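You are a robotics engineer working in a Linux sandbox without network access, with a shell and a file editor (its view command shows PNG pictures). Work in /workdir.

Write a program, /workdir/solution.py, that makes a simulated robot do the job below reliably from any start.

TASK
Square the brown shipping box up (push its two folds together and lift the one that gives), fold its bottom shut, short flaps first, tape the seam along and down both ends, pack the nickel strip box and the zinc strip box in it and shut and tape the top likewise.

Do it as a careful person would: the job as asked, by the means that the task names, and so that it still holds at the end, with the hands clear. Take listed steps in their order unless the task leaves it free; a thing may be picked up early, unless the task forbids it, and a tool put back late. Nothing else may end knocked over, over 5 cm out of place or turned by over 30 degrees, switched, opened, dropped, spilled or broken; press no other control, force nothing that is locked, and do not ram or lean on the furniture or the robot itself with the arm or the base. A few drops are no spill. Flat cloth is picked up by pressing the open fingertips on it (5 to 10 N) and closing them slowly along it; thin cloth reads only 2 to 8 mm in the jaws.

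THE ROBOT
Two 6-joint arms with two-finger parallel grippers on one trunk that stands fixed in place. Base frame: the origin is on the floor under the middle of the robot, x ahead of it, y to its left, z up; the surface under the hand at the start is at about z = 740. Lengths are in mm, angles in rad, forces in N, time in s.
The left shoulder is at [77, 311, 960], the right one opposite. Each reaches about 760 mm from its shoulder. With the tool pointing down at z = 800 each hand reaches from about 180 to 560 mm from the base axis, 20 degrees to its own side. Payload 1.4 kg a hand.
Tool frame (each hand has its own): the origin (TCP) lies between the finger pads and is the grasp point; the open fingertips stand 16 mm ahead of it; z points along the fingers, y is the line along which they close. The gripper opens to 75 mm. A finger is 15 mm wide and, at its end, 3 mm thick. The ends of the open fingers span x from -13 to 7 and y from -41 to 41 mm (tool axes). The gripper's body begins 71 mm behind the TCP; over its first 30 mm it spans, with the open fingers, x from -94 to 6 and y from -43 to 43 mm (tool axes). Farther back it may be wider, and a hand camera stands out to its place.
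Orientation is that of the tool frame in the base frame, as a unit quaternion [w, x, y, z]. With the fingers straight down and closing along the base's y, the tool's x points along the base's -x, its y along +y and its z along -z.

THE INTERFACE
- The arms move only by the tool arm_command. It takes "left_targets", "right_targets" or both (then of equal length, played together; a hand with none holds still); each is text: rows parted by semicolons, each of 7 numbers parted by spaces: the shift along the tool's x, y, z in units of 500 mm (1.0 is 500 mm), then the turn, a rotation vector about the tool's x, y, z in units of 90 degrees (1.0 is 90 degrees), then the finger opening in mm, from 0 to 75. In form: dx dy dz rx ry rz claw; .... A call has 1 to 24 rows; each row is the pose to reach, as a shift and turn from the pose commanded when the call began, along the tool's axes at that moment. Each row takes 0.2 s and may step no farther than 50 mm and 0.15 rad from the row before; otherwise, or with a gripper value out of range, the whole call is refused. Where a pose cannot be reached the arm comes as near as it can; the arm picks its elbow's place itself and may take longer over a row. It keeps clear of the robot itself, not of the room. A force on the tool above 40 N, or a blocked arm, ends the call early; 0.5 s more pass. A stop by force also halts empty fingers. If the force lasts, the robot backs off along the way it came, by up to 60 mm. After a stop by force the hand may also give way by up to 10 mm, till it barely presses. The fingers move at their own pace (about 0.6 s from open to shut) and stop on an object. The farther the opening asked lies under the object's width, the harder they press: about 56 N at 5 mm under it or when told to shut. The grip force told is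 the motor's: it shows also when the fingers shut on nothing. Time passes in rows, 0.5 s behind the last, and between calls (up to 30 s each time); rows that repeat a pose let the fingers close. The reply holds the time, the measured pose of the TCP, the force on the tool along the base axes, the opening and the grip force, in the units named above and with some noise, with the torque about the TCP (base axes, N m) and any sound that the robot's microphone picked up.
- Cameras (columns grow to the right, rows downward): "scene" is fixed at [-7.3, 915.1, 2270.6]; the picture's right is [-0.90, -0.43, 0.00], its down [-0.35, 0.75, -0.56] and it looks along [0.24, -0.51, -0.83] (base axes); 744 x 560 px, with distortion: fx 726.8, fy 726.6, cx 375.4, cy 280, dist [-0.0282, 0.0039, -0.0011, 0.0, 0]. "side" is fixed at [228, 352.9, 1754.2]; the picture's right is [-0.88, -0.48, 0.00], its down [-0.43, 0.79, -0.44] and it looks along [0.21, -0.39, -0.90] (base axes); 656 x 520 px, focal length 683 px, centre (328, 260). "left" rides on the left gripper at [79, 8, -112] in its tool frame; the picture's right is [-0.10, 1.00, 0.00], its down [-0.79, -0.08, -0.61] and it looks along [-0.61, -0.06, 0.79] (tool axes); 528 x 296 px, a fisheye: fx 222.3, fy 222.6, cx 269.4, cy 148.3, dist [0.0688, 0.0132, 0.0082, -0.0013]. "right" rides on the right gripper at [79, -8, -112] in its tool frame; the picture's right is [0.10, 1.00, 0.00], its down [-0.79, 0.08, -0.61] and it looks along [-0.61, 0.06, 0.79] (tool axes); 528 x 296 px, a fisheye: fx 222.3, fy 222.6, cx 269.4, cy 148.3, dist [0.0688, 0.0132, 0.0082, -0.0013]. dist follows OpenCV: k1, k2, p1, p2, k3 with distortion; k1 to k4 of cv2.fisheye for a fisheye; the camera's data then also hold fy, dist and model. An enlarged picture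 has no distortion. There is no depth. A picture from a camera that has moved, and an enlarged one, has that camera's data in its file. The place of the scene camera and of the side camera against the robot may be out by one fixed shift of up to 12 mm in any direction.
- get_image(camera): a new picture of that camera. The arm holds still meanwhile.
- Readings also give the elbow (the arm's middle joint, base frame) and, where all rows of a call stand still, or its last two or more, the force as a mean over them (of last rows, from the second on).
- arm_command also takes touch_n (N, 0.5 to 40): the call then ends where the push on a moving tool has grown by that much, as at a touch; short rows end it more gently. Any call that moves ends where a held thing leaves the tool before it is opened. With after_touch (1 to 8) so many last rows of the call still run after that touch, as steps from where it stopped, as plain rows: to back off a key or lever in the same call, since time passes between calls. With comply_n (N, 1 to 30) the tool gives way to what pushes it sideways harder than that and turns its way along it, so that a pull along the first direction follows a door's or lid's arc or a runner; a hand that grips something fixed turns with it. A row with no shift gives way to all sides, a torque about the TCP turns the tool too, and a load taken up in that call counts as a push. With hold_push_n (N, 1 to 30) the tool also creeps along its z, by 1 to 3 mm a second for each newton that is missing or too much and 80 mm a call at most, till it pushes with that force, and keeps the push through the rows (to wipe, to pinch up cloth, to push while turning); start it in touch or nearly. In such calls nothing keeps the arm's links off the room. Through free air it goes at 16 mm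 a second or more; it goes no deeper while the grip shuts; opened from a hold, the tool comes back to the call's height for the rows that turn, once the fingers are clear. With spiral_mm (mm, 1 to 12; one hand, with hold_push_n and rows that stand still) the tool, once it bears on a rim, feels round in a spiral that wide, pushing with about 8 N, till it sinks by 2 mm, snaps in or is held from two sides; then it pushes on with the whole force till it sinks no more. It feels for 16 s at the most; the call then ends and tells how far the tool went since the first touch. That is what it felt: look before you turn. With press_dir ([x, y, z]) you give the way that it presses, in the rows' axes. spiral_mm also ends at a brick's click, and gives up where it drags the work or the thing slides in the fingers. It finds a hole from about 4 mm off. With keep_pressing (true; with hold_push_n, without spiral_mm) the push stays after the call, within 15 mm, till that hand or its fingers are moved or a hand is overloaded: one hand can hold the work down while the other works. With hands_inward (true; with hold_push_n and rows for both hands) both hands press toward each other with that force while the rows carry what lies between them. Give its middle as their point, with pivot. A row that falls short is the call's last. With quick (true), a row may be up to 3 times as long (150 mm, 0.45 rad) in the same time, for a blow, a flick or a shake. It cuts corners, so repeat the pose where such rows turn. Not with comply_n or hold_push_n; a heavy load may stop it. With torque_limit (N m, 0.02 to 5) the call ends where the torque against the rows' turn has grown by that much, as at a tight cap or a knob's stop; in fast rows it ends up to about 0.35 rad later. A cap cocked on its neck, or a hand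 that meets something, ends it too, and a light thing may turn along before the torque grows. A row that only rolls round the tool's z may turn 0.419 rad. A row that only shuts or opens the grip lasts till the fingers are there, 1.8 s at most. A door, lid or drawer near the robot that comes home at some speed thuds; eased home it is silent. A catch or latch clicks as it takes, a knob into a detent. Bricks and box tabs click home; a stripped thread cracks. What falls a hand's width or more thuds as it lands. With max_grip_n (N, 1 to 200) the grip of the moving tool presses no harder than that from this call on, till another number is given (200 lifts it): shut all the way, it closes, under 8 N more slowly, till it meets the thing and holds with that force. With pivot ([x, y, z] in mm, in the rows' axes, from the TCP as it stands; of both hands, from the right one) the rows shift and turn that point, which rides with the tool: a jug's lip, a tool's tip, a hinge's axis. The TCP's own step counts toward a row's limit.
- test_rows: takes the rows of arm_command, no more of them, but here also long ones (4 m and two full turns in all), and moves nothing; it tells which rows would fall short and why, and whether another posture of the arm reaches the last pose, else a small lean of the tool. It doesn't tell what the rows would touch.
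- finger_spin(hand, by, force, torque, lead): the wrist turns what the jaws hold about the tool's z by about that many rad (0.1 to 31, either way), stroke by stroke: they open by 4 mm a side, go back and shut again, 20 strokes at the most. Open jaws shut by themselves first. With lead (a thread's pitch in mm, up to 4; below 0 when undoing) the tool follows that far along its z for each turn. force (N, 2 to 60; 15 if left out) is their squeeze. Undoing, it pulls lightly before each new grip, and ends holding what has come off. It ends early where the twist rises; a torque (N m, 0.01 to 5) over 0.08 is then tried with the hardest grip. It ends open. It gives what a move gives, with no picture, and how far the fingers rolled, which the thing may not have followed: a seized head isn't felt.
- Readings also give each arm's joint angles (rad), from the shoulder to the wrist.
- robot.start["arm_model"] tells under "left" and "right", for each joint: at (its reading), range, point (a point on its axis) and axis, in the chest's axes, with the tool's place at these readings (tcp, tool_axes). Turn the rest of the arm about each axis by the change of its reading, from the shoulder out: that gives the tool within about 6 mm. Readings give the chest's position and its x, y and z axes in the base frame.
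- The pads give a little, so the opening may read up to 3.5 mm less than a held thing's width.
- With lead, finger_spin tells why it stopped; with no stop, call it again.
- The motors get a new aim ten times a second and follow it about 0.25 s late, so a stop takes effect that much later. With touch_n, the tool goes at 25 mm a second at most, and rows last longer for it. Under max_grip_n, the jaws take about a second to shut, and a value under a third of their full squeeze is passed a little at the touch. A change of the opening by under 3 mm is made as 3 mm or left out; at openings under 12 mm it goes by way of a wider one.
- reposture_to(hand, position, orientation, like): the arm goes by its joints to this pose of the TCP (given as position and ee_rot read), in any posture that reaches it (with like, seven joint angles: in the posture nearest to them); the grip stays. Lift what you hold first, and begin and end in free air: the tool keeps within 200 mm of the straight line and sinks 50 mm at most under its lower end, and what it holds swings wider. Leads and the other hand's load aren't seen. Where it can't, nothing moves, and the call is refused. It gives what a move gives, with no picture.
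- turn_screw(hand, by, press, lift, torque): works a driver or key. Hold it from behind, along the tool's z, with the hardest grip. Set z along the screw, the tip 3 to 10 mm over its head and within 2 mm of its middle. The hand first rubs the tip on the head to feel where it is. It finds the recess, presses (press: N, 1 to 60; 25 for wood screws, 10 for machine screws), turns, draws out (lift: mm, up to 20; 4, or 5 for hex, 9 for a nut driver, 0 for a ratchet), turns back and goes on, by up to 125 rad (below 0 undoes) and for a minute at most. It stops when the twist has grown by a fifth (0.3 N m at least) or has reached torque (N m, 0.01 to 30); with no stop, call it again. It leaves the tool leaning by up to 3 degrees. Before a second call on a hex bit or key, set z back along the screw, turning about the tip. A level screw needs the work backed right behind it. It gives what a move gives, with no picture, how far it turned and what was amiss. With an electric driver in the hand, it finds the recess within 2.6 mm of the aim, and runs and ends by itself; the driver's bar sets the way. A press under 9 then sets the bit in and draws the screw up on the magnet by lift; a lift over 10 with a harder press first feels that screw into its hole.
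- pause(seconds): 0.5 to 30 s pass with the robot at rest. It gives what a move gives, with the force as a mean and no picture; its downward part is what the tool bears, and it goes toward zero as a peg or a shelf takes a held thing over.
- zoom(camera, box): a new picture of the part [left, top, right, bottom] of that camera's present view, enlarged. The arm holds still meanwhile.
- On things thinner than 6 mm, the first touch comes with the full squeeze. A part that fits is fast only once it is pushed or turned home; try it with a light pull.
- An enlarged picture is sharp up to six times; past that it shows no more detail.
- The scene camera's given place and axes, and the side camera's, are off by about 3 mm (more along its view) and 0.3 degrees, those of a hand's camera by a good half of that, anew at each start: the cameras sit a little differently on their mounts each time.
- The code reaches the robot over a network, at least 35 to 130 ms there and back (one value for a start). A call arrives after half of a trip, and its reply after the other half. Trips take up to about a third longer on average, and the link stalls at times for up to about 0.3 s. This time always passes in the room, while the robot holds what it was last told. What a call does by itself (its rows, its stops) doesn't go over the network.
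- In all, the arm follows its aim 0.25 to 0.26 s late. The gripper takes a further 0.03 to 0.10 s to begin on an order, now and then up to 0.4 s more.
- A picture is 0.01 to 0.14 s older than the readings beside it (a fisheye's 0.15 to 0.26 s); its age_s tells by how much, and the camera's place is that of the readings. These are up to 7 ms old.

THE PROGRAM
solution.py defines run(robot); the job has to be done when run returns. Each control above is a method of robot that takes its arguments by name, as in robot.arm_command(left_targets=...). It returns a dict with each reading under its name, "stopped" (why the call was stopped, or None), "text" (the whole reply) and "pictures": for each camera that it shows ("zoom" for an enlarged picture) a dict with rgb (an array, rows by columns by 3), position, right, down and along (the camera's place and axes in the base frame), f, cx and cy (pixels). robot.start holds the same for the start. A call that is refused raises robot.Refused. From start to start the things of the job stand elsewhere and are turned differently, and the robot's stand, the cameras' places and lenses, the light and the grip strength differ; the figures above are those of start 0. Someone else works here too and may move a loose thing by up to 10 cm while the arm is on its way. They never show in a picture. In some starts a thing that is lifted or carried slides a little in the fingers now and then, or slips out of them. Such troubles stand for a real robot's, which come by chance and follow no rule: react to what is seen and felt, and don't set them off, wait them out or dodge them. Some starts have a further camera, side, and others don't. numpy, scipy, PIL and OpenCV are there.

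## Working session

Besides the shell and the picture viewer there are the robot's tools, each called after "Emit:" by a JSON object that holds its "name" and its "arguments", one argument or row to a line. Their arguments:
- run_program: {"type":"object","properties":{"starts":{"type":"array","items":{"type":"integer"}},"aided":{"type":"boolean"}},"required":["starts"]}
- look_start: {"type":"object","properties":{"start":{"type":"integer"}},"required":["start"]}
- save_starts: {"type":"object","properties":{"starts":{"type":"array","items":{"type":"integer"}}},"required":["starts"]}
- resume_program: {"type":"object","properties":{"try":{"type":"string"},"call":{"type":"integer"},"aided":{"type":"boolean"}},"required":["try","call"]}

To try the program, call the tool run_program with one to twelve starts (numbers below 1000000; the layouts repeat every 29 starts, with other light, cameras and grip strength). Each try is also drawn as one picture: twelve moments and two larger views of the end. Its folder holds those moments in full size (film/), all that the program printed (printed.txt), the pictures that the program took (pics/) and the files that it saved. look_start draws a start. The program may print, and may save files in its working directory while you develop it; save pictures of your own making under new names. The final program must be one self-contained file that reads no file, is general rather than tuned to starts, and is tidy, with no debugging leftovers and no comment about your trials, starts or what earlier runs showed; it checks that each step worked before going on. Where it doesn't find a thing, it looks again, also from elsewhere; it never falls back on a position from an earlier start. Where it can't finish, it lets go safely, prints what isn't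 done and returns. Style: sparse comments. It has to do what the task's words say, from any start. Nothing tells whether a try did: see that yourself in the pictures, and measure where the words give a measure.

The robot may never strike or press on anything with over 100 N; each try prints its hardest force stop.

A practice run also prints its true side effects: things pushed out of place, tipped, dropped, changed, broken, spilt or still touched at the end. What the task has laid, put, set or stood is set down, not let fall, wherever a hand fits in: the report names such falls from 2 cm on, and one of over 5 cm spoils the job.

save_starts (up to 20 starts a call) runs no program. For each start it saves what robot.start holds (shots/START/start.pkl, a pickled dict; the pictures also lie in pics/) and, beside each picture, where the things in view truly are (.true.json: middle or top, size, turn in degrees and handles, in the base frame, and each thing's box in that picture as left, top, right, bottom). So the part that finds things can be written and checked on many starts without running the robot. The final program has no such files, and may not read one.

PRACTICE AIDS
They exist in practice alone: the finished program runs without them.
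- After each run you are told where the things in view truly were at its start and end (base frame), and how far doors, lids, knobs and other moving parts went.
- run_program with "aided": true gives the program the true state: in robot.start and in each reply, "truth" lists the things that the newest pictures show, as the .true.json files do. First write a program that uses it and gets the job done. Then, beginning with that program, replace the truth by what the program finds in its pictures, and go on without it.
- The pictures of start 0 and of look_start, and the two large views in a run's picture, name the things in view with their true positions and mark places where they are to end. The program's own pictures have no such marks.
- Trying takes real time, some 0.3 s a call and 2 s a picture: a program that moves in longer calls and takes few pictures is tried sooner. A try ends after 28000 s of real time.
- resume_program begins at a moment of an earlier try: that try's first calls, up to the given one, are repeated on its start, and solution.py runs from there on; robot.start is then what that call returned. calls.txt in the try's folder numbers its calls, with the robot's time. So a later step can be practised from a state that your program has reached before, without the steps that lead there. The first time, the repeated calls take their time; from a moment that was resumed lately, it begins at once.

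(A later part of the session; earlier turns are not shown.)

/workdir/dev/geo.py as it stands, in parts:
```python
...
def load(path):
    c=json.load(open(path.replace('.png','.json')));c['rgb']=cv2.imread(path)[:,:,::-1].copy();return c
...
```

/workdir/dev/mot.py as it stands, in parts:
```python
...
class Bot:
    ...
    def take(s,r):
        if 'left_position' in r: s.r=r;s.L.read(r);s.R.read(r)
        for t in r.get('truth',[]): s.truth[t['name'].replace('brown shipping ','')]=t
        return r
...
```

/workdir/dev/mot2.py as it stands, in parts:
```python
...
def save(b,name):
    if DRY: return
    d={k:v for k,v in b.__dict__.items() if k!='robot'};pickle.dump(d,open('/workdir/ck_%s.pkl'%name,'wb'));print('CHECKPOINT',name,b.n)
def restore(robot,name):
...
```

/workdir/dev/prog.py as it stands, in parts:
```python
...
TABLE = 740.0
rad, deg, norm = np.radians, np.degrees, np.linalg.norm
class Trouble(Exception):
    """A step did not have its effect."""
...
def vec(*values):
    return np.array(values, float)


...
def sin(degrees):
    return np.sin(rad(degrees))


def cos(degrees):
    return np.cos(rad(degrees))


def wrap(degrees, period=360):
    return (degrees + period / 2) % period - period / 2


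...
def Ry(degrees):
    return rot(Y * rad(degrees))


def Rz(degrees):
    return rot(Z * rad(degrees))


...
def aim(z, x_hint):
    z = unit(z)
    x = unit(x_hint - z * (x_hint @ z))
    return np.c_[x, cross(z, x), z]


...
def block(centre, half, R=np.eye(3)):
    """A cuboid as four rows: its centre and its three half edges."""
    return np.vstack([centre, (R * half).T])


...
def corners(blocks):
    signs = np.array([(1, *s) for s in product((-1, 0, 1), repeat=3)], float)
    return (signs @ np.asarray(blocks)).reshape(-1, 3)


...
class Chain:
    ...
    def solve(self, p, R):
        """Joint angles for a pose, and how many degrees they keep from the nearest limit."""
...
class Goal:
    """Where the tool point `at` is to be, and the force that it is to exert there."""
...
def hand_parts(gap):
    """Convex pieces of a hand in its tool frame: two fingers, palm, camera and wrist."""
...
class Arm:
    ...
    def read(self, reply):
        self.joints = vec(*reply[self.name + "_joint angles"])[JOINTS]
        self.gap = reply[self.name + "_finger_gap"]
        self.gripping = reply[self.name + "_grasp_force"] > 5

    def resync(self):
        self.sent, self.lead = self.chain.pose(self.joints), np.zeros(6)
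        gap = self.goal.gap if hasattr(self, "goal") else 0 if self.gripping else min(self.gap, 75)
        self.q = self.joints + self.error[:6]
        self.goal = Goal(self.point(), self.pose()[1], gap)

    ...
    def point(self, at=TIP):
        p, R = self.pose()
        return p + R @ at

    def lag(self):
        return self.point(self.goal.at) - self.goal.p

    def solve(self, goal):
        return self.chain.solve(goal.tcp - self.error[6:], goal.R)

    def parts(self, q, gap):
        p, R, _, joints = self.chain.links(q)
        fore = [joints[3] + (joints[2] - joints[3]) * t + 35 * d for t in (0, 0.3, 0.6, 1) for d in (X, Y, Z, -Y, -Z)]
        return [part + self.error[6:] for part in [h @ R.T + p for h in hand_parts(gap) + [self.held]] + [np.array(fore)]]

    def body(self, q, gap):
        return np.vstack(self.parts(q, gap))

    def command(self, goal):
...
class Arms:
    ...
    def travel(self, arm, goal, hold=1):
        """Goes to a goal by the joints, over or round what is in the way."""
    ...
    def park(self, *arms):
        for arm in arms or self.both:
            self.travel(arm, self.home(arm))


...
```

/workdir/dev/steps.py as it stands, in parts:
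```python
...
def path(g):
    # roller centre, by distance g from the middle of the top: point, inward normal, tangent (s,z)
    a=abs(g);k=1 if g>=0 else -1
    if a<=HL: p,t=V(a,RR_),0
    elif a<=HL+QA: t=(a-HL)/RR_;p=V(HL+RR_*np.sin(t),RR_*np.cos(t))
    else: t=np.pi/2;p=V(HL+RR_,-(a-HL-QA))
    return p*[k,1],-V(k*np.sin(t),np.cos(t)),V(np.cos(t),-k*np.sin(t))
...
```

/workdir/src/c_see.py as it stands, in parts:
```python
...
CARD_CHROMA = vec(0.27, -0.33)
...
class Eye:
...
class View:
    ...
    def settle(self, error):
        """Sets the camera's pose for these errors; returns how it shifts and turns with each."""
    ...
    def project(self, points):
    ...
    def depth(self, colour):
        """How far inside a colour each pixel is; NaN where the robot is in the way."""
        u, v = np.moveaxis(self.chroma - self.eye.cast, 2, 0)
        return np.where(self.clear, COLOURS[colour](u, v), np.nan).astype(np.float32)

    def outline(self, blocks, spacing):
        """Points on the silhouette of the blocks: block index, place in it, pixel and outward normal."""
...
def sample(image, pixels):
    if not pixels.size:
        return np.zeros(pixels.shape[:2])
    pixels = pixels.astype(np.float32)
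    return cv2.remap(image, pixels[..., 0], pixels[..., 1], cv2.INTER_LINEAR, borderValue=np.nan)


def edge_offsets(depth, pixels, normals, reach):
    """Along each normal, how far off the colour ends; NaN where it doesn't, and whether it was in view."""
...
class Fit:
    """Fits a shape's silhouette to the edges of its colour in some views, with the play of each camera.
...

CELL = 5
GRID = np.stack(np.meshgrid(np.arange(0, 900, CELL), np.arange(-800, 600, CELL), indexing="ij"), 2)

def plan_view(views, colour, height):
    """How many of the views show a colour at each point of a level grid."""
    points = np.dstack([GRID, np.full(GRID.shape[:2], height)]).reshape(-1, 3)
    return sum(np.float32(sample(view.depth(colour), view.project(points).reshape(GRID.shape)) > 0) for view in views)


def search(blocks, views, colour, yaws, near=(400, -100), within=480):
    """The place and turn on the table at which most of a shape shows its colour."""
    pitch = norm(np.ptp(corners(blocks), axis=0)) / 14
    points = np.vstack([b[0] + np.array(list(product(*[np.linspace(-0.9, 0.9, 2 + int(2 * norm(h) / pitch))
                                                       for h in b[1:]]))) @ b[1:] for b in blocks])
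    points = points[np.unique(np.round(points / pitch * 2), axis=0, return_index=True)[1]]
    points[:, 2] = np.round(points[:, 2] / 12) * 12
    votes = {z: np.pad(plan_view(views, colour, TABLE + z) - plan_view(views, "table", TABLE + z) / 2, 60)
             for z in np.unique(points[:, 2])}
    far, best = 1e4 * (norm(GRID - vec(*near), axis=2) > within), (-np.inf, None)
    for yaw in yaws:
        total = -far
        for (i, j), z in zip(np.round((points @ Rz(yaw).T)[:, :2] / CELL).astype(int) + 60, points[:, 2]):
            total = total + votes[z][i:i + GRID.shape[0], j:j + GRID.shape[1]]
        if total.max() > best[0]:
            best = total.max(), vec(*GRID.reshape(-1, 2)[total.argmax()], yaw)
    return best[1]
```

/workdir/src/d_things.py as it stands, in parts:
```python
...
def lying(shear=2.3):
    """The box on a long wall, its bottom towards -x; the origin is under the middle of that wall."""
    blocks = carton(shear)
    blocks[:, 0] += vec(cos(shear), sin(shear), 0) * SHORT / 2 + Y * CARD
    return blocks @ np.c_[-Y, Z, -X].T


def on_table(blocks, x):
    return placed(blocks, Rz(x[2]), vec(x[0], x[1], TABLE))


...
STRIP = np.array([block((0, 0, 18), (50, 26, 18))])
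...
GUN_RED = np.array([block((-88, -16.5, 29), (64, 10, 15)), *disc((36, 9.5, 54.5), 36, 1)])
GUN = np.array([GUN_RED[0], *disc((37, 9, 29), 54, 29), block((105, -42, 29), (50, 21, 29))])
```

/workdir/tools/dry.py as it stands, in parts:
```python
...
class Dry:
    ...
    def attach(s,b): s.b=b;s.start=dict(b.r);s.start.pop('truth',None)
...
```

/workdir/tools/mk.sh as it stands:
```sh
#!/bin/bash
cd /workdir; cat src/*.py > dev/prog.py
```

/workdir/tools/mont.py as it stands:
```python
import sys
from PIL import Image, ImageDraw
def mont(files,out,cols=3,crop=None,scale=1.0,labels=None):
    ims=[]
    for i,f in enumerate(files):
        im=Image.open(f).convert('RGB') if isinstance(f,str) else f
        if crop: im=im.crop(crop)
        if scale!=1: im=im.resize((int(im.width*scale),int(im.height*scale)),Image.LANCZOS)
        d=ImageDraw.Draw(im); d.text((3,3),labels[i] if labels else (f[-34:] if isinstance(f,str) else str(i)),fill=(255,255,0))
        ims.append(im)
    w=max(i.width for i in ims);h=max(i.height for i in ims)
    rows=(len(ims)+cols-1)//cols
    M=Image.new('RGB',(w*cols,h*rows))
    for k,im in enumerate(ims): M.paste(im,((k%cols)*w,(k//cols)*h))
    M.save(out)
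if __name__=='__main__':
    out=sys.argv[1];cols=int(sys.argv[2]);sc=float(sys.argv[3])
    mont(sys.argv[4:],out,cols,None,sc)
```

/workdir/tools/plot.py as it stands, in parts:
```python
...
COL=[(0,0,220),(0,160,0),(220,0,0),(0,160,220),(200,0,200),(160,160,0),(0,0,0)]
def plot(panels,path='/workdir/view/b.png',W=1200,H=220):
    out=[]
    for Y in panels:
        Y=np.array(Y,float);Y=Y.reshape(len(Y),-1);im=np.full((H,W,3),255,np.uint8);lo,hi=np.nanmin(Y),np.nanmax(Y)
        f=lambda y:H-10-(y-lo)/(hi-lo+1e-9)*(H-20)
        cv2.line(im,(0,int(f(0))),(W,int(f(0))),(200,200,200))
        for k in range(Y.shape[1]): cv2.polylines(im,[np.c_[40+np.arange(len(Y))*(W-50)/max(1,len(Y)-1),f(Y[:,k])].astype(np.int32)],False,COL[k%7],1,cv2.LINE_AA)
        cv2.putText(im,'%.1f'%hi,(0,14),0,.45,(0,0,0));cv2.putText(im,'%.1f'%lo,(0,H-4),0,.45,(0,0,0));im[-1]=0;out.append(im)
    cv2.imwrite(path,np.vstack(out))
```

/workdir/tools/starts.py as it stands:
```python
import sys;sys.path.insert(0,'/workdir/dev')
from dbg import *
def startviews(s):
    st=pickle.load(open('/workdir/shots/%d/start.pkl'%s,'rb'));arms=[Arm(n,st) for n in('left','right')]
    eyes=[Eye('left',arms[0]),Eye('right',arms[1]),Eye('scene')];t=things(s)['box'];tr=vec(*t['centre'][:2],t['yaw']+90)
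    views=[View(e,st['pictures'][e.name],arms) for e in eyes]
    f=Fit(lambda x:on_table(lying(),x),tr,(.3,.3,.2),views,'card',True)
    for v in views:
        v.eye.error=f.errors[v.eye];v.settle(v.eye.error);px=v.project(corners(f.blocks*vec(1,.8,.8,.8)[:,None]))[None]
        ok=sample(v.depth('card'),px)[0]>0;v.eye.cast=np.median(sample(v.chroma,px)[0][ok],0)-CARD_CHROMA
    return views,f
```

```bash
cd /workdir; python3 - <<'E'
import re
s=open('src/b_arm.py').read()
s=s.replace('''        fore = [joints[3] + (joints[2] - joints[3]) * t + 35 * d for t in (0, 0.3, 0.6, 1) for d in (X, Y, Z, -Y, -Z)]
        return [part + self.error[6:] for part in [h @ R.T + p for h in hand_parts(gap) + [self.held]] + [np.array(fore)]]

    def body(self, q, gap):
        return np.vstack(self.parts(q, gap))
''','''        limbs = [np.array([a + (b - a) * t + 40 * d for t in (0, 0.3, 0.6, 1) for d in (X, Y, Z, -Y, -Z)])
                 for a, b in (joints[[3, 2]], joints[[2, 1]])]
        return [part + self.error[6:] for part in [h @ R.T + p for h in hand_parts(gap) + [self.held]] + limbs]

    def body(self, q, gap):
        return np.vstack(self.parts(q, gap)[:-1])
''')
open('src/b_arm.py','w').write(s)
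s=open('src/c_see.py').read()
i=s.index('def search(')
s=s[:i]+'''def best_place(points, images, yaws, near, within):
    """The place and turn on the grid at which the points, each on its image, gather most."""
    far, best = 1e4 * (norm(GRID - vec(*near), axis=2) > within), (-np.inf, None)
    for yaw in yaws:
        total = -far
        for (i, j), image in zip(np.round((points @ Rz(yaw).T)[:, :2] / CELL).astype(int) + MARGIN, images):
            total = total + image[i:i + GRID.shape[0], j:j + GRID.shape[1]]
        if total.max() > best[0]:
            best = total.max(), vec(*GRID.reshape(-1, 2)[total.argmax()], yaw)
    return best[1]


def search(blocks, views, colour, yaws, near=(400, -100), within=480):
    """Where on the table most of a shape shows its colour."""
    pitch = norm(np.ptp(corners(blocks), axis=0)) / 14
    points = np.vstack([b[0] + np.array(list(product(*[np.linspace(-0.9, 0.9, 2 + int(2 * norm(h) / pitch))
                                                       for h in b[1:]]))) @ b[1:] for b in blocks])
    points = points[np.unique(np.round(points / pitch * 2), axis=0, return_index=True)[1]]
    heights = TABLE + np.round(points[:, 2] / 12) * 12
    votes = {z: np.pad(plan_view(views, colour, z) - plan_view(views, "table", z) / 2, MARGIN) for z in np.unique(heights)}
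    return best_place(points, [votes[z] for z in heights], yaws, near, within)


def find_table(views, seed):
    """The table's bounds, and the place of the leaflet that hides its far part."""
    green = np.uint8(plan_view(views, "table", TABLE) > 1)
    solid = cv2.morphologyEx(green, cv2.MORPH_OPEN, np.ones((5, 5)))
    count, labels = cv2.connectedComponents(cv2.dilate(solid, np.ones((9, 9))))
    solid *= np.isin(labels, labels[norm(GRID - seed[:2], axis=2) < 260]).astype(np.uint8)
    rows, columns = np.flatnonzero(solid.sum(1) > 16), np.flatnonzero(solid.sum(0) > 16)
    bounds = GRID[rows[[0, -1]], columns[[0, -1]]]
    rim = [(vec(0, y, 0), -X) for y in range(-200, 201, 10)] + [(vec(x, 210 * k, 0), Y * k) for x in range(10, 70, 10) for k in (-1, 1)]
    points = np.array([p + out * d for d in (6, 16, -6, -16) for p, out in rim])
    image = np.pad(np.float32(green), MARGIN)
    images = [image] * (2 * len(rim)) + [-2 * image] * (2 * len(rim))
    return bounds, best_place(points, images, range(-24, 25, 2), (620, bounds[:, 1].mean() + 80), 220)
'''
s=s.replace("CELL = 5\n","CELL, MARGIN = 5, 60\n")
open('src/c_see.py','w').write(s)
s=open('src/d_things.py').read()
s=s.rstrip('\n')+'''
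# The leaflet's sloping face and what is behind it, from the middle of its foot.
LEAFLET = np.array([block(Ry(20) @ vec(40, 0, 141), (40, 212, 141), Ry(20))])


'''
open('src/d_things.py','w').write(s)
E
cat > src/e_job.py <<'E'
# ---------------------------------------------------------------- looking about

CAMERA = vec(79, 0, -112)
# Camera places and picture headings that between them show each joint's offset.
SURVEY = {"right": [((220, -300, 1080), 90), ((380, -100, 1080), 90), ((150, -200, 1160), 90),
                    ((150, -200, 1080), 270), ((300, -200, 1080), 270), ((380, -200, 1080), 300)],
          "left": [((300, 200, 1020), 60), ((380, 100, 1080), 60), ((220, 0, 1080), 60),
                   ((220, -100, 1080), 210), ((300, -100, 1080), 240), ((300, 100, 1080), 240)]}
LOOSE = {"gun": (GUN_RED, GUN, "red", 360), "nickel": (STRIP, STRIP, "nickel", 180), "zinc": (STRIP, STRIP, "zinc", 180)}


def viewpoint(place, target, up=180, gap=None):
    """The goal that puts the hand's camera at a place, with the target clear of the fingers."""
    return Goal(place, aim(vec(*target) - place, vec(cos(up), sin(up), 0)) @ Ry(20), gap, at=CAMERA)


class Watcher(Arms):
    def __init__(self, robot):
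        super().__init__(robot)
        self.eyes = {arm: Eye(arm.name, arm) for arm in self.both}
        self.eyes["scene"] = Eye("scene")
        self.places = {}
        self.obstacles["leaflet"] = [block((820, 0, 880), (270, 900, 140))]
        self.obstacles["box"] = [block((400, 0, TABLE), (900, 900, 80))]

    def look(self, who):
        eye = self.eyes[who]
        return View(eye, self.call("get_image", camera=eye.name)["pictures"][eye.name], self.both)

    def look_from(self, arm, goal):
        self.travel(arm, goal, hold=2)
        return self.look(arm)

    def calibrate(self):
        """Learns the arms' and cameras' errors from many views of the flat carton; returns the views."""
        self.park()
        views = [self.look(who) for who in self.eyes]
        x = search(lying(), views, "card", range(-90, 90, 6))
        target = on_table(lying(), x)[:, 0].mean(0)
        views = []
        for arm in self.both:
            goals = [viewpoint(place, target, up) for place, up in SURVEY[arm.name]]
            views += [self.look_from(arm, goal) for goal in goals if arm.solve(goal)[1] > 0]
            views.append(self.look_from(arm, viewpoint((240, 330 * arm.side - 120, 1120), (430, 310 * arm.side - 140, TABLE))))
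            self.park(arm)
        views.append(self.look("scene"))
        fit = Fit(lambda x: on_table(lying(), x), x, (30, 30, 8), views, "card", calibrate=True)
        self.log("calibration", fit.x, fit.score, fit.play.max(), fit.counts)
        if fit.score < 0.7 or fit.play.max() > 2.5 or any(good < 0.35 * shown for good, shown in fit.counts if shown > 80):
            raise Trouble("the views of the flat box do not agree")
        inside = corners(fit.blocks * vec(1, 0.8, 0.8, 0.8)[:, None])
        for eye, error in fit.errors.items():
            eye.error, samples = error, []
            for view in (view for view in views if view.eye is eye):
                view.settle(error)
                pixels = view.project(inside)[None]
                samples.append(sample(view.chroma, pixels)[sample(view.depth("card"), pixels) > 0])
            if sum(map(len, samples)) > 20:
                eye.cast = np.median(np.vstack(samples), axis=0) - CARD_CHROMA
        for arm in self.both:
            arm.resync()
        self.places["box"] = facing(fit.x, views)
        return views

    def survey(self):
        views = self.calibrate()
        self.bounds, self.leaflet = find_table(views, self.places["box"])
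        self.obstacles["leaflet"] = on_table(LEAFLET, self.leaflet)
        self.obstacles["box"] = on_table(lying(), self.places["box"])
        for name, (shape, _, colour, period) in LOOSE.items():
            x = search(shape, views, colour, range(0, period, 6), *self.table_circle())
            fit = Fit(lambda x: on_table(shape, x), x, (10, 10, 8), views, colour, reaches=(8, 6, 4, 3, 3), spacing=5)
            self.log(name, fit.x, fit.score, fit.matched)
            self.note(name, fit.x)
        return views

    def table_circle(self):
        return (450, self.bounds[:, 1].mean()), 450

    def note(self, name, x):
        self.places[name] = x
        self.obstacles[name] = on_table(LOOSE[name][1], x)

    def log(self, *a):
        pass


def facing(x, views):
    """The flat carton's place or its half turn, whichever has a dark slot between the upper flaps."""
    def slot(x):
        points = np.array([(along * k, across - 40, 9) for across in range(-12, 13, 2) for along in range(60, 110, 5) for k in (-1, 1)])
        points = points @ Rz(x[2]).T + (*x[:2], TABLE)
        total = 0
        for view in views:
            light = sample(np.where(view.clear, np.log(view.light), np.nan), view.project(points)[None]).reshape(13, -1)
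            total += np.nansum(np.minimum(light[0], light[-1]) - light[4:9].min(0))
        return total

    x = max(x, vec(*(x[:2] - 140 * Rz(x[2])[:2, 1]), x[2] + 180), key=slot)
    return vec(*x[:2], wrap(x[2]))


E
cat > dev/dbg.py <<'E'
import sys,os,pickle,glob,json,time
sys.path.insert(0,'/workdir/dev')
from prog import *
import prog
np.set_printoptions(precision=2,suppress=True,linewidth=170)
def ii(v): return '('+','.join('%.0f'%a for a in np.ravel(v))+')'
def ff(v): return '('+','.join('%.1f'%a for a in np.ravel(v))+')'
def rgbof(v):
    g=1/np.maximum(np.exp(v.chroma).max(2),1)*v.light
    return np.clip(np.dstack([np.exp(v.chroma[...,1])*g,g,np.exp(v.chroma[...,0])*g])*1.25,0,255).astype(np.uint8)
def draw(v,blocks=None,colour='card',s=1,text=''):
    im=rgbof(v);im[~v.clear]=im[~v.clear]//2+np.uint8([50,0,0]);im=cv2.resize(im,None,fx=s,fy=s,interpolation=cv2.INTER_CUBIC)
    if blocks is not None:
        _,_,px,n=v.outline(blocks,9);o,sh=edge_offsets(v.depth(colour),px,n,3)
        for p,e,k in zip(px,o,sh): cv2.circle(im,tuple(np.int32(np.clip((p+.5)*s-.5,-1e4,1e4)*8)),8,(0,255,0) if abs(e)<2 else (0,0,255) if k else (255,255,0),-1,cv2.LINE_AA,3)
    cv2.putText(im,text,(4,14),0,.5,(0,255,255));return im
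def sheet(ims,cols=3,path='/workdir/view/b.png',w=528,h=296):
    ims=[cv2.resize(i,(int(i.shape[1]*h/i.shape[0]),h),interpolation=cv2.INTER_AREA) for i in ims];ims=[np.pad(i[:,:w],((0,0),(0,max(0,w-i.shape[1])),(0,0))) for i in ims]
    ims+=[ims[0]*0]*(-len(ims)%cols);cv2.imwrite(path,np.vstack([np.hstack(ims[i:i+cols]) for i in range(0,len(ims),cols)]))
def things(s):
    T={}
    for f in glob.glob('/workdir/shots/%d/pics/*.true.json'%s): T.update({t['name'].replace('brown shipping ',''):t for t in json.load(open(f))['things']})
    return T
DRY=bool(os.environ.get('DRY'))
def quiet():
    if not DRY: sys.stdout=open('log.txt','w',buffering=1)
def armstr(a):
    return '%s%s e%s g%.0f'%(a.name[0].upper(),ii(a.point(a.goal.at)),ii(a.lag()),a.gap)
def fmt(a):
    if isinstance(a,(float,np.floating)): return '%.2f'%a if abs(a)<3 else '%.1f'%a
    if isinstance(a,np.ndarray): return ff(a)
    if isinstance(a,(list,tuple)): return '['+' '.join(map(fmt,a))+']'
    return str(a)
Base=getattr(prog,'Job',Watcher)
class Dev(Base):
    n=0;verbose=False
    def __init__(s,robot):
        s.truth={};s.took(robot.start);super().__init__(robot)
    def took(s,r):
        for t in r.get('truth',[]): s.truth[t['name'].replace('brown shipping ','')]=t
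    def call(s,control,**k):
        s.n+=1;r=super().call(control,**k);s.took(r)
        if r.get('heard') or r.get('stopped'): print(s.n,'**',r.get('heard') or '',r.get('stopped') or '')
        for k_,v in r.items():
            if 'reach' in k_: print(s.n,'**',k_,str(v)[:120])
        return r
    def log(s,*a): print(s.n,*map(fmt,a))
    def move(s,paths,**k):
        for a,p in paths.items():
            for g in([p] if isinstance(p,Goal) else p):
                sl=a.solve(g)[1]
                if sl<-1: print('  ! slack %.0f'%sl,a.name,ii(g.p),ii(deg(a.solve(g)[0])));break
        super().move(paths,**k)
        if s.verbose: print(s.n,*[armstr(a) for a in paths])
    def save(s,name):
        if DRY: return
        d={k:v for k,v in s.__dict__.items() if k!='robot'};pickle.dump(d,open('ck_%s.pkl'%name,'wb'));print('CHECKPOINT',name,s.n)
def restore(robot,run,name):
    j=Dev.__new__(Dev);j.__dict__=pickle.load(open(glob.glob('/workdir/runs/%s*/ck_%s.pkl'%(run,name))[0],'rb'));j.robot=robot
    if hasattr(robot,'attach'): robot.attach(j)
    return j
E
tools/mk.sh; cat > solution.py <<'E'
import sys;sys.path.insert(0,'/workdir/dev')
from dbg import *
def run(robot):
    quiet();j=Dev(robot);t0=time.process_time();views=j.survey()
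    T=j.truth;print('cpu',time.process_time()-t0)
    for k,n,o in(('box','box',90),('gun','red tape gun',0),('nickel','nickel strip box',0),('zinc','zinc strip box',0)):
        if n in T: d=j.places[k]-vec(*T[n]['centre'][:2],T[n]['yaw']+o);print('ERR',k,ff([*d[:2],wrap(d[2],180 if k in('nickel','zinc') else 360)]))
    t=T.get('box leaflet')
    if t: print('ERR leaflet',ff(j.leaflet-vec(*(vec(*t['centre'])-Rz(t['yaw']+90)@X*96)[:2],t['yaw']+90)))
    print('site',ii(j.bounds),ii(j.leaflet));j.save('survey')
    im=np.uint8(np.dstack([np.minimum(plan_view(views,c,TABLE)*60,255) for c in('nickel','table','card')]));cv2.imwrite('plan.png',im)
E
python3 - <<'E'
import sys;sys.path.insert(0,'/workdir/dev')
from dbg import *
j=restore(None,'067','survey') if 0 else None
E
df -h /workdir | tail -1; du -sh runs
```

```text
/dev/vda        252G  2.7G   79G   4% /
948M	runs
```

Emit:
{"name": "run_program", "arguments": {
  "starts": [3,6,16,19],
  "aided": true
}}

```text
start 3: the program ran to its end; ended at 70 s after 40 calls; force stops 0; side effects: none; picture: runs/068_start3/film.png
truly, at the start (base frame, mm): brown shipping box middle [379.0, -132.0, 742.0], turned -3.0 degrees; nickel strip box middle [305.0, 58.0, 758.0], turned -115.0 degrees; brown shipping box inside top [377.0, -171.0, 813.0], turned -3.0 degrees; zinc strip box middle [501.0, 96.0, 758.0], turned 38.0 degrees; brown shipping box left bottom flap middle [345.0, -207.0, 748.0], turned to 0.0 degrees (shut 90.0, open 0.0); brown shipping box left wall middle [349.0, -130.0, 748.0], turned to 2.0 degrees (shut 90.0, open 0.0); brown shipping box front bottom flap middle [375.0, -213.0, 742.0], turned to 0.0 degrees (shut 90.0, open 0.0); brown shipping box left top flap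 middle [353.0, -53.0, 748.0], turned to 0.0 degrees (shut 90.0, open 0.0); brown shipping box front top flap middle [383.0, -50.0, 742.0], turned to 0.0 degrees (shut 90.0, open 0.0); brown shipping box back wall middle [518.0, -139.0, 751.0], turned to 178.0 degrees (shut 90.0, open 0.0); brown shipping box back bottom flap middle [514.0, -220.0, 751.0], turned to 0.0 degrees (shut 90.0, open 0.0); brown shipping box back top flap middle [523.0, -57.0, 751.0], turned to 0.0 degrees (shut 90.0, open 0.0); brown shipping box right top flap middle [552.0, -63.0, 744.0], turned to -0.0 degrees (shut 90.0, open 0.0); box leaflet middle [733.0, -82.0, 873.0], turned -90.0 degrees; red tape gun middle [496.0, -489.0, 769.0], turned -3.0 degrees
truly, at the end (base frame, mm): brown shipping box middle [379.0, -132.0, 742.0], turned -3.0 degrees; nickel strip box middle [305.0, 58.0, 758.0], turned -115.0 degrees; brown shipping box inside top [377.0, -171.0, 813.0], turned -3.0 degrees; zinc strip box middle [501.0, 96.0, 758.0], turned 38.0 degrees; brown shipping box left bottom flap middle [345.0, -207.0, 748.0], turned to 0.0 degrees (shut 90.0, open 0.0); brown shipping box front bottom flap middle [375.0, -213.0, 742.0], turned to 0.0 degrees (shut 90.0, open 0.0); brown shipping box left wall middle [349.0, -130.0, 748.0], turned to 2.0 degrees (shut 90.0, open 0.0); brown shipping box back bottom flap middle [514.0, -220.0, 751.0], turned to 0.0 degrees (shut 90.0, open 0.0); red tape gun middle [496.0, -489.0, 769.0], turned -3.0 degrees; brown shipping box left top flap middle [353.0, -53.0, 748.0], turned to 0.0 degrees (shut 90.0, open 0.0); brown shipping box back wall middle [518.0, -139.0, 751.0], turned to 178.0 degrees (shut 90.0, open 0.0); brown shipping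 box front top flap middle [383.0, -50.0, 742.0], turned to 0.0 degrees (shut 90.0, open 0.0); brown shipping box back top flap middle [523.0, -57.0, 751.0], turned to 0.0 degrees (shut 90.0, open 0.0)
truly, parts that move: brown shipping box left bottom flap turns from 90 (shut) to 0 (open) degrees: 0 at the start, 0 to 0 on the way, 0 at the end; brown shipping box left wall turns from 90 (shut) to 0 (open) degrees: 2 at the start, 2 to 2 on the way, 2 at the end; brown shipping box front bottom flap turns from 90 (shut) to 0 (open) degrees: 0 at the start, 0 to 0 on the way, 0 at the end; brown shipping box left top flap turns from 90 (shut) to 0 (open) degrees: 0 at the start, 0 to 0 on the way, 0 at the end; brown shipping box front top flap turns from 90 (shut) to 0 (open) degrees: 0 at the start, 0 to 0 on the way, 0 at the end; brown shipping box back wall turns from 90 (shut) to 0 (open) degrees: 178 at the start, 178 to 178 on the way, 178 at the end; brown shipping box back bottom flap turns from 90 (shut) to 0 (open) degrees: 0 at the start, 0 to 0 on the way, 0 at the end; brown shipping box back top flap turns from 90 (shut) to 0 (open) degrees: 0 at the start, 0 to 0 on the way, 0 at the end

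start 6: the program ran to its end; ended at 68 s after 40 calls; force stops 0; side effects: none; picture: runs/068_start6/film.png
truly, at the start (base frame, mm): brown shipping box middle [519.0, -44.0, 742.0], turned -117.0 degrees; nickel strip box middle [376.0, 110.0, 758.0], turned -90.0 degrees; brown shipping box inside top [484.0, -26.0, 813.0], turned -117.0 degrees; zinc strip box middle [595.0, 261.0, 758.0], turned 125.0 degrees; red tape gun middle [484.0, -377.0, 769.0], turned -5.0 degrees; brown shipping box right bottom flap middle [374.0, -161.0, 744.0], turned to -0.0 degrees (shut 90.0, open 0.0); brown shipping box right wall middle [443.0, -196.0, 744.0], turned to 2.0 degrees (shut 90.0, open 0.0); brown shipping box back bottom flap middle [384.0, -132.0, 751.0], turned to 0.0 degrees (shut 90.0, open 0.0); brown shipping box back wall middle [457.0, -169.0, 751.0], turned to 178.0 degrees (shut 90.0, open 0.0); brown shipping box back top flap middle [529.0, -205.0, 751.0], turned to 0.0 degrees (shut 90.0, open 0.0)
truly, at the end (base frame, mm): nickel strip box middle [376.0, 110.0, 758.0], turned -90.0 degrees; brown shipping box inside top [484.0, -26.0, 813.0], turned -117.0 degrees; zinc strip box middle [595.0, 261.0, 758.0], turned 125.0 degrees; brown shipping box right bottom flap middle [374.0, -161.0, 744.0], turned to -0.0 degrees (shut 90.0, open 0.0); red tape gun middle [484.0, -377.0, 769.0], turned -5.0 degrees; brown shipping box right wall middle [443.0, -196.0, 744.0], turned to 2.0 degrees (shut 90.0, open 0.0); brown shipping box back bottom flap middle [384.0, -132.0, 751.0], turned to 0.0 degrees (shut 90.0, open 0.0); brown shipping box back wall middle [457.0, -169.0, 751.0], turned to 178.0 degrees (shut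 90.0, open 0.0); brown shipping box back top flap middle [529.0, -205.0, 751.0], turned to 0.0 degrees (shut 90.0, open 0.0); brown shipping box left bottom flap middle [464.0, 18.0, 748.0], turned to 0.0 degrees (shut 90.0, open 0.0)
truly, parts that move: brown shipping box right bottom flap turns from 90 (shut) to 0 (open) degrees: -0 at the start, -0 to -0 on the way, -0 at the end; brown shipping box right wall turns from 90 (shut) to 0 (open) degrees: 2 at the start, 2 to 2 on the way, 2 at the end; brown shipping box back bottom flap turns from 90 (shut) to 0 (open) degrees: 0 at the start, 0 to 0 on the way, 0 at the end; brown shipping box back wall turns from 90 (shut) to 0 (open) degrees: 178 at the start, 178 to 178 on the way, 178 at the end; brown shipping box back top flap turns from 90 (shut) to 0 (open) degrees: 0 at the start, 0 to 0 on the way, 0 at the end; brown shipping box left bottom flap turns from 90 (shut) to 0 (open) degrees: 0 at the start, 0 to 0 on the way, 0 at the end; brown shipping box front bottom flap turns from 90 (shut) to 0 (open) degrees: 0 at the start, 0 to 0 on the way, 0 at the end; brown shipping box left wall turns from 90 (shut) to 0 (open) degrees: 2 at the start, 2 to 2 on the way, 2 at the end

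start 16: the program crashed; ended at 67 s after 40 calls; force stops 0; side effects: none; picture: runs/068_start16/film.png
truly, at the start (base frame, mm): brown shipping box middle [446.0, -260.0, 742.0], turned -75.0 degrees; nickel strip box middle [320.0, -17.0, 758.0], turned -84.0 degrees; brown shipping box inside top [408.0, -271.0, 813.0], turned -75.0 degrees; zinc strip box middle [466.0, 39.0, 758.0], turned 180.0 degrees; brown shipping box left bottom flap middle [364.0, -251.0, 748.0], turned to 0.0 degrees (shut 90.0, open 0.0); brown shipping box front bottom flap middle [368.0, -281.0, 742.0], turned to 0.0 degrees (shut 90.0, open 0.0); brown shipping box left wall middle [438.0, -231.0, 748.0], turned to 2.0 degrees (shut 90.0, open 0.0); brown shipping box back bottom flap middle [404.0, -417.0, 751.0], turned to 0.0 degrees (shut 90.0, open 0.0); brown shipping box left top flap middle [513.0, -211.0, 748.0], turned to 0.0 degrees (shut 90.0, open 0.0); brown shipping box back wall middle [482.0, -396.0, 751.0], turned to 178.0 degrees (shut 90.0, open 0.0); brown shipping box right bottom flap middle [415.0, -445.0, 744.0], turned to -0.0 degrees (shut 90.0, open 0.0); brown shipping box front top flap middle [525.0, -239.0, 742.0], turned to 0.0 degrees (shut 90.0, open 0.0); brown shipping box right wall middle [490.0, -425.0, 744.0], turned to 2.0 degrees (shut 90.0, open 0.0); brown shipping box back top flap middle [561.0, -375.0, 751.0], turned to 0.0 degrees (shut 90.0, open 0.0); red tape gun middle [502.0, -562.0, 769.0], turned -2.0 degrees; box leaflet middle [743.0, -175.0, 873.0], turned -92.0 degrees
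truly, at the end (base frame, mm): brown shipping box middle [446.0, -260.0, 742.0], turned -75.0 degrees; nickel strip box middle [320.0, -17.0, 758.0], turned -84.0 degrees; brown shipping box inside top [408.0, -271.0, 813.0], turned -75.0 degrees; zinc strip box middle [466.0, 39.0, 758.0], turned 180.0 degrees; brown shipping box left bottom flap middle [364.0, -251.0, 748.0], turned to 0.0 degrees (shut 90.0, open 0.0); brown shipping box front bottom flap middle [368.0, -281.0, 742.0], turned to 0.0 degrees (shut 90.0, open 0.0); brown shipping box back bottom flap middle [404.0, -417.0, 751.0], turned to 0.0 degrees (shut 90.0, open 0.0); brown shipping box right bottom flap middle [415.0, -445.0, 744.0], turned to -0.0 degrees (shut 90.0, open 0.0); brown shipping box left wall middle [438.0, -231.0, 748.0], turned to 2.0 degrees (shut 90.0, open 0.0); brown shipping box back wall middle [482.0, -396.0, 751.0], turned to 178.0 degrees (shut 90.0, open 0.0); brown shipping box right wall middle [490.0, -425.0, 744.0], turned to 2.0 degrees (shut 90.0, open 0.0); brown shipping box left top flap middle [513.0, -211.0, 748.0], turned to 0.0 degrees (shut 90.0, open 0.0); brown shipping box front top flap middle [525.0, -239.0, 742.0], turned to 0.0 degrees (shut 90.0, open 0.0); brown shipping box back top flap middle [561.0, -375.0, 751.0], turned to 0.0 degrees (shut 90.0, open 0.0); red tape gun middle [502.0, -562.0, 769.0], turned -2.0 degrees
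truly, parts that move: brown shipping box left bottom flap turns from 90 (shut) to 0 (open) degrees: 0 at the start, 0 to 0 on the way, 0 at the end; brown shipping box front bottom flap turns from 90 (shut) to 0 (open) degrees: 0 at the start, 0 to 0 on the way, 0 at the end; brown shipping box left wall turns from 90 (shut) to 0 (open) degrees: 2 at the start, 2 to 2 on the way, 2 at the end; brown shipping box back bottom flap turns from 90 (shut) to 0 (open) degrees: 0 at the start, 0 to 0 on the way, 0 at the end; brown shipping box left top flap turns from 90 (shut) to 0 (open) degrees: 0 at the start, 0 to 0 on the way, 0 at the end; brown shipping box back wall turns from 90 (shut) to 0 (open) degrees: 178 at the start, 178 to 178 on the way, 178 at the end; brown shipping box right bottom flap turns from 90 (shut) to 0 (open) degrees: -0 at the start, -0 to -0 on the way, -0 at the end; brown shipping box front top flap turns from 90 (shut) to 0 (open) degrees: 0 at the start, 0 to 0 on the way, 0 at the end
Traceback (most recent call last):
  File "solution.py", line 4, in run
    quiet();j=Dev(robot);t0=time.process_time();views=j.survey()
                                                      ~~~~~~~~^^
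  File "/workdir/dev/prog.py", line 720, in survey
    views = self.calibrate()
  File "/workdir/dev/prog.py", line 704, in calibrate
    raise Trouble("the views of the flat box do not agree")
prog.Trouble: the views of the flat box do not agree

start 19: the program ran to its end; ended at 69 s after 40 calls; force stops 0; side effects: none; picture: runs/068_start19/film.png
truly, at the start (base frame, mm): brown shipping box middle [372.0, -94.0, 742.0], turned -93.0 degrees; nickel strip box middle [236.0, 193.0, 758.0], turned -93.0 degrees; brown shipping box inside top [332.0, -92.0, 813.0], turned -93.0 degrees; zinc strip box middle [343.0, 91.0, 758.0], turned 113.0 degrees; brown shipping box back wall middle [365.0, -234.0, 751.0], turned to 178.0 degrees (shut 90.0, open 0.0); brown shipping box back bottom flap middle [284.0, -230.0, 751.0], turned to 0.0 degrees (shut 90.0, open 0.0); brown shipping box back top flap middle [447.0, -238.0, 751.0], turned to 0.0 degrees (shut 90.0, open 0.0); brown shipping box left wall middle [373.0, -64.0, 748.0], turned to 2.0 degrees (shut 90.0, open 0.0); brown shipping box front bottom flap middle [291.0, -91.0, 742.0], turned to 0.0 degrees (shut 90.0, open 0.0); brown shipping box left bottom flap middle [296.0, -61.0, 748.0], turned to 0.0 degrees (shut 90.0, open 0.0); brown shipping box front top flap middle [453.0, -98.0, 742.0], turned to 0.0 degrees (shut 90.0, open 0.0); brown shipping box left top flap middle [451.0, -68.0, 748.0], turned to 0.0 degrees (shut 90.0, open 0.0); box leaflet middle [625.0, -102.0, 873.0], turned -82.0 degrees; red tape gun middle [419.0, -429.0, 769.0], turned 10.0 degrees
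truly, at the end (base frame, mm): brown shipping box middle [372.0, -94.0, 742.0], turned -93.0 degrees; nickel strip box middle [236.0, 193.0, 758.0], turned -93.0 degrees; brown shipping box inside top [332.0, -92.0, 813.0], turned -93.0 degrees; zinc strip box middle [343.0, 91.0, 758.0], turned 113.0 degrees; brown shipping box back bottom flap middle [284.0, -230.0, 751.0], turned to 0.0 degrees (shut 90.0, open 0.0); brown shipping box back wall middle [365.0, -234.0, 751.0], turned to 178.0 degrees (shut 90.0, open 0.0); red tape gun middle [419.0, -429.0, 769.0], turned 10.0 degrees; brown shipping box back top flap middle [447.0, -238.0, 751.0], turned to 0.0 degrees (shut 90.0, open 0.0); brown shipping box front bottom flap middle [291.0, -91.0, 742.0], turned to 0.0 degrees (shut 90.0, open 0.0); brown shipping box left bottom flap middle [296.0, -61.0, 748.0], turned to 0.0 degrees (shut 90.0, open 0.0); brown shipping box left wall middle [373.0, -64.0, 748.0], turned to 2.0 degrees (shut 90.0, open 0.0); brown shipping box front top flap middle [453.0, -98.0, 742.0], turned to 0.0 degrees (shut 90.0, open 0.0); brown shipping box left top flap middle [451.0, -68.0, 748.0], turned to 0.0 degrees (shut 90.0, open 0.0); box leaflet middle [625.0, -102.0, 873.0], turned -82.0 degrees
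truly, parts that move: brown shipping box back wall turns from 90 (shut) to 0 (open) degrees: 178 at the start, 178 to 178 on the way, 178 at the end; brown shipping box back bottom flap turns from 90 (shut) to 0 (open) degrees: 0 at the start, 0 to 0 on the way, 0 at the end; brown shipping box back top flap turns from 90 (shut) to 0 (open) degrees: 0 at the start, 0 to 0 on the way, 0 at the end; brown shipping box left wall turns from 90 (shut) to 0 (open) degrees: 2 at the start, 2 to 2 on the way, 2 at the end; brown shipping box front bottom flap turns from 90 (shut) to 0 (open) degrees: 0 at the start, 0 to 0 on the way, 0 at the end; brown shipping box left bottom flap turns from 90 (shut) to 0 (open) degrees: 0 at the start, 0 to 0 on the way, 0 at the end; brown shipping box front top flap turns from 90 (shut) to 0 (open) degrees: 0 at the start, 0 to 0 on the way, 0 at the end; brown shipping box left top flap turns from 90 (shut) to 0 (open) degrees: 0 at the start, 0 to 0 on the way, 0 at the end
```

```bash
cd /workdir; cat > tools/l.sh <<'E'
#!/bin/bash
# logs of the last run (all starts): [grep pattern] [max lines per start] [skip]
cd /workdir; n=${RUN:-$(ls -d runs/*/ | sort -V | tail -1 | sed 's#runs/##; s/_.*//')}
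for d in $(ls -d runs/${n}_* | sort -V); do echo "== $d"; grep -E "${1:-.}" $d/log.txt | tail -n +${3:-1} | sed 's/\.0\b//g; s/-0\b/0/g' | cut -c1-${W:-200} | head -${2:-40}; done
E
chmod +x tools/l.sh; tools/l.sh; python3 tools/mont.py view/b.png 3 1.5 runs/068_start{3,6,19}/plan.png
```

```text
== runs/068_start3
40 calibration (383.1,-132.8,87.2) 0.99 2.36 [[120 126] [130 132] [153 153] [104 104] [106 106] [117 119] [128 133] [107 109] [110 110] [160 160] [158 158] [172 172] [116 117] [142 143] [99 106]]
40 gun (500.4,-495.2,-3.1) 0.97 616
40 nickel (308.5,59.1,64.6) 0.90 567
40 zinc (504.7,97.3,38.8) 0.73 255
cpu 7.498635106
ERR box (4.1,0.8,0.2)
ERR gun (4.4,-6.2,0.1)
ERR nickel (3.5,1.1,0.4)
ERR zinc (3.7,1.3,0.8)
ERR leaflet (8,-8,0)
site (225,-650,895,195) (645,-90,0)
CHECKPOINT survey 40
== runs/068_start6
40 calibration (521.1,-48.7,-27.3) 0.93 1.90 [[108 117] [89 90] [124 128] [108 112] [83 83] [103 113] [131 139] [153 173] [115 119] [118 137] [112 112] [156 156] [102 102] [153 166] [65 102]]
40 gun (484.1,-378.1,354.6) 0.95 579
40 nickel (378.9,108.9,89.3) 0.79 433
40 zinc (598.1,260.4,122.4) 0.59 138
cpu 7.357942668
ERR box (2.1,-4.7,0.3)
ERR gun (0.1,-1.1,0.4)
ERR nickel (2.9,-1.1,0.7)
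ERR zinc (3.1,0.6,-2.6)
ERR leaflet (3.5,-7,2)
site (275,-510,895,345) (695,-60,-4)
CHECKPOINT survey 40
== runs/068_start16
40 calibration (449.1,-264.5,14.5) 0.93 2.83 [[129 139] [129 139] [150 159] [118 130] [156 166] [167 177] [173 184] [85 96] [94 102] [101 111] [132 137] [146 147] [126 126] [125 136] [131 150]]
== runs/068_start19
40 calibration (373.9,-95.2,-3.1) 0.96 2.36 [[155 161] [106 109] [154 154] [141 144] [94 98] [139 146] [171 180] [128 129] [70 72] [112 113] [99 99] [78 78] [93 95] [180 181] [104 133]]
40 gun (418.9,-429.7,9.8) 0.97 706
40 nickel (238.9,194,86.9) 0.78 250
40 zinc (345.9,91.3,112.2) 0.86 284
cpu 7.493561789
ERR box (1.9,-1.2,0.1)
ERR gun (0.1,0.7,0.2)
ERR nickel (2.9,1,0.1)
ERR zinc (2.9,0.3,0.8)
ERR leaflet (5.1,-19.6,0)
site (175,-600,830,245) (535,-135,8)
CHECKPOINT survey 40
```

```bash
cd /workdir; sed -i 's/fit.play.max() > 2.5/fit.play.max() > 4.5/' src/e_job.py; tools/mk.sh; cat > tools/sites.py <<'E'
import sys;sys.path.insert(0,'/workdir/tools')
from starts import *
S={}
for s in range(29):
    views,f=startviews(s);T=things(s);b,l=find_table(views*2,f.x)
    t=T.get('box leaflet')
    if t: l=vec(*(vec(*t['centre'])-Rz(t['yaw']+90)@X*96)[:2],t['yaw']+90)
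    P={k:vec(*T[n]['centre'][:2],T[n]['yaw']+o) for k,n,o in(('box','box',90),('gun','red tape gun',0),('nickel','nickel strip box',0),('zinc','zinc strip box',0)) if n in T}
    if 'gun' not in P: P['gun']=search(GUN_RED,views,'red',range(-12,13,6),(450,-450),200)
    S[s]=dict(bounds=b,leaflet=l,places=P);print(s,ii(b),ii(l),'*' if t else ' ',ii(P['box']),ii(P['gun']))
pickle.dump(S,open('/workdir/dev/sites.pkl','wb'))
E
python3 tools/sites.py
```

```text
0 (275,-595,895,260) (690,-105,-8)   (479,-93,-8) (560,-465,6)
1 (160,-540,700,295) (555,-80,-2)   (293,-8,23) (375,-344,6)
2 (230,-555,835,300) (650,-85,0) * (377,-64,28) (519,-381,0)
3 (220,-665,885,220) (637,-82,0) * (379,-132,87) (496,-489,-3)
4 (160,-530,715,295) (565,-120,0)   (284,-54,-3) (322,-404,9)
5 (225,-690,880,165) (577,-163,5) * (412,-162,16) (440,-525,0)
6 (275,-505,895,360) (695,-55,-4)   (519,-44,-27) (484,-377,-5)
7 (275,-595,895,260) (680,-50,-8)   (410,-128,17) (561,-448,2)
8 (155,-480,730,345) (568,-35,0) * (300,-5,0) (340,-380,0)
9 (220,-545,880,315) (615,-50,0)   (442,-98,-5) (468,-417,7)
10 (225,-570,890,315) (680,-85,0)   (452,-91,-16) (439,-438,5)
11 (220,-690,880,160) (655,-170,8)   (359,-221,-4) (463,-534,8)
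12 (175,-480,820,365) (618,-35,0) * (350,-5,0) (389,-388,5)
13 (225,-590,845,310) (680,-80,4)   (400,-55,0) (439,-438,5)
14 (225,-600,890,260) (615,-85,10)   (404,-153,9) (492,-480,-4)
15 (220,-650,750,215) (588,-132,-15) * (403,-123,-14) (420,-485,0)
16 (220,-705,885,165) (647,-172,-2) * (446,-260,15) (502,-562,-2)
17 (225,-535,880,305) (620,-100,10)   (360,-87,33) (505,-405,6)
18 (180,-560,740,295) (580,-45,-4)   (363,-41,16) (402,-439,8)
19 (180,-595,830,260) (530,-115,8) * (372,-94,-3) (419,-429,10)
20 (225,-645,880,215) (660,-225,-2)   (415,-125,-7) (447,-494,-4)
21 (230,-545,880,295) (655,-110,2)   (369,16,-3) (473,-406,3)
22 (280,-585,895,260) (675,-25,10)   (404,-117,-2) (557,-452,-7)
23 (180,-590,825,245) (620,-5,-1) * (277,-104,10) (515,-455,12)
24 (275,-650,895,215) (720,-185,0)   (450,-155,0) (490,-530,0)
25 (320,-650,895,200) (663,-150,-5) * (431,-79,9) (555,-505,6)
26 (180,-600,830,260) (615,-130,0)   (350,-105,0) (389,-488,5)
27 (180,-605,830,260) (605,-63,1) * (354,-149,23) (476,-471,2)
28 (225,-655,885,200) (651,-210,-2) * (373,-148,59) (451,-449,9)
```

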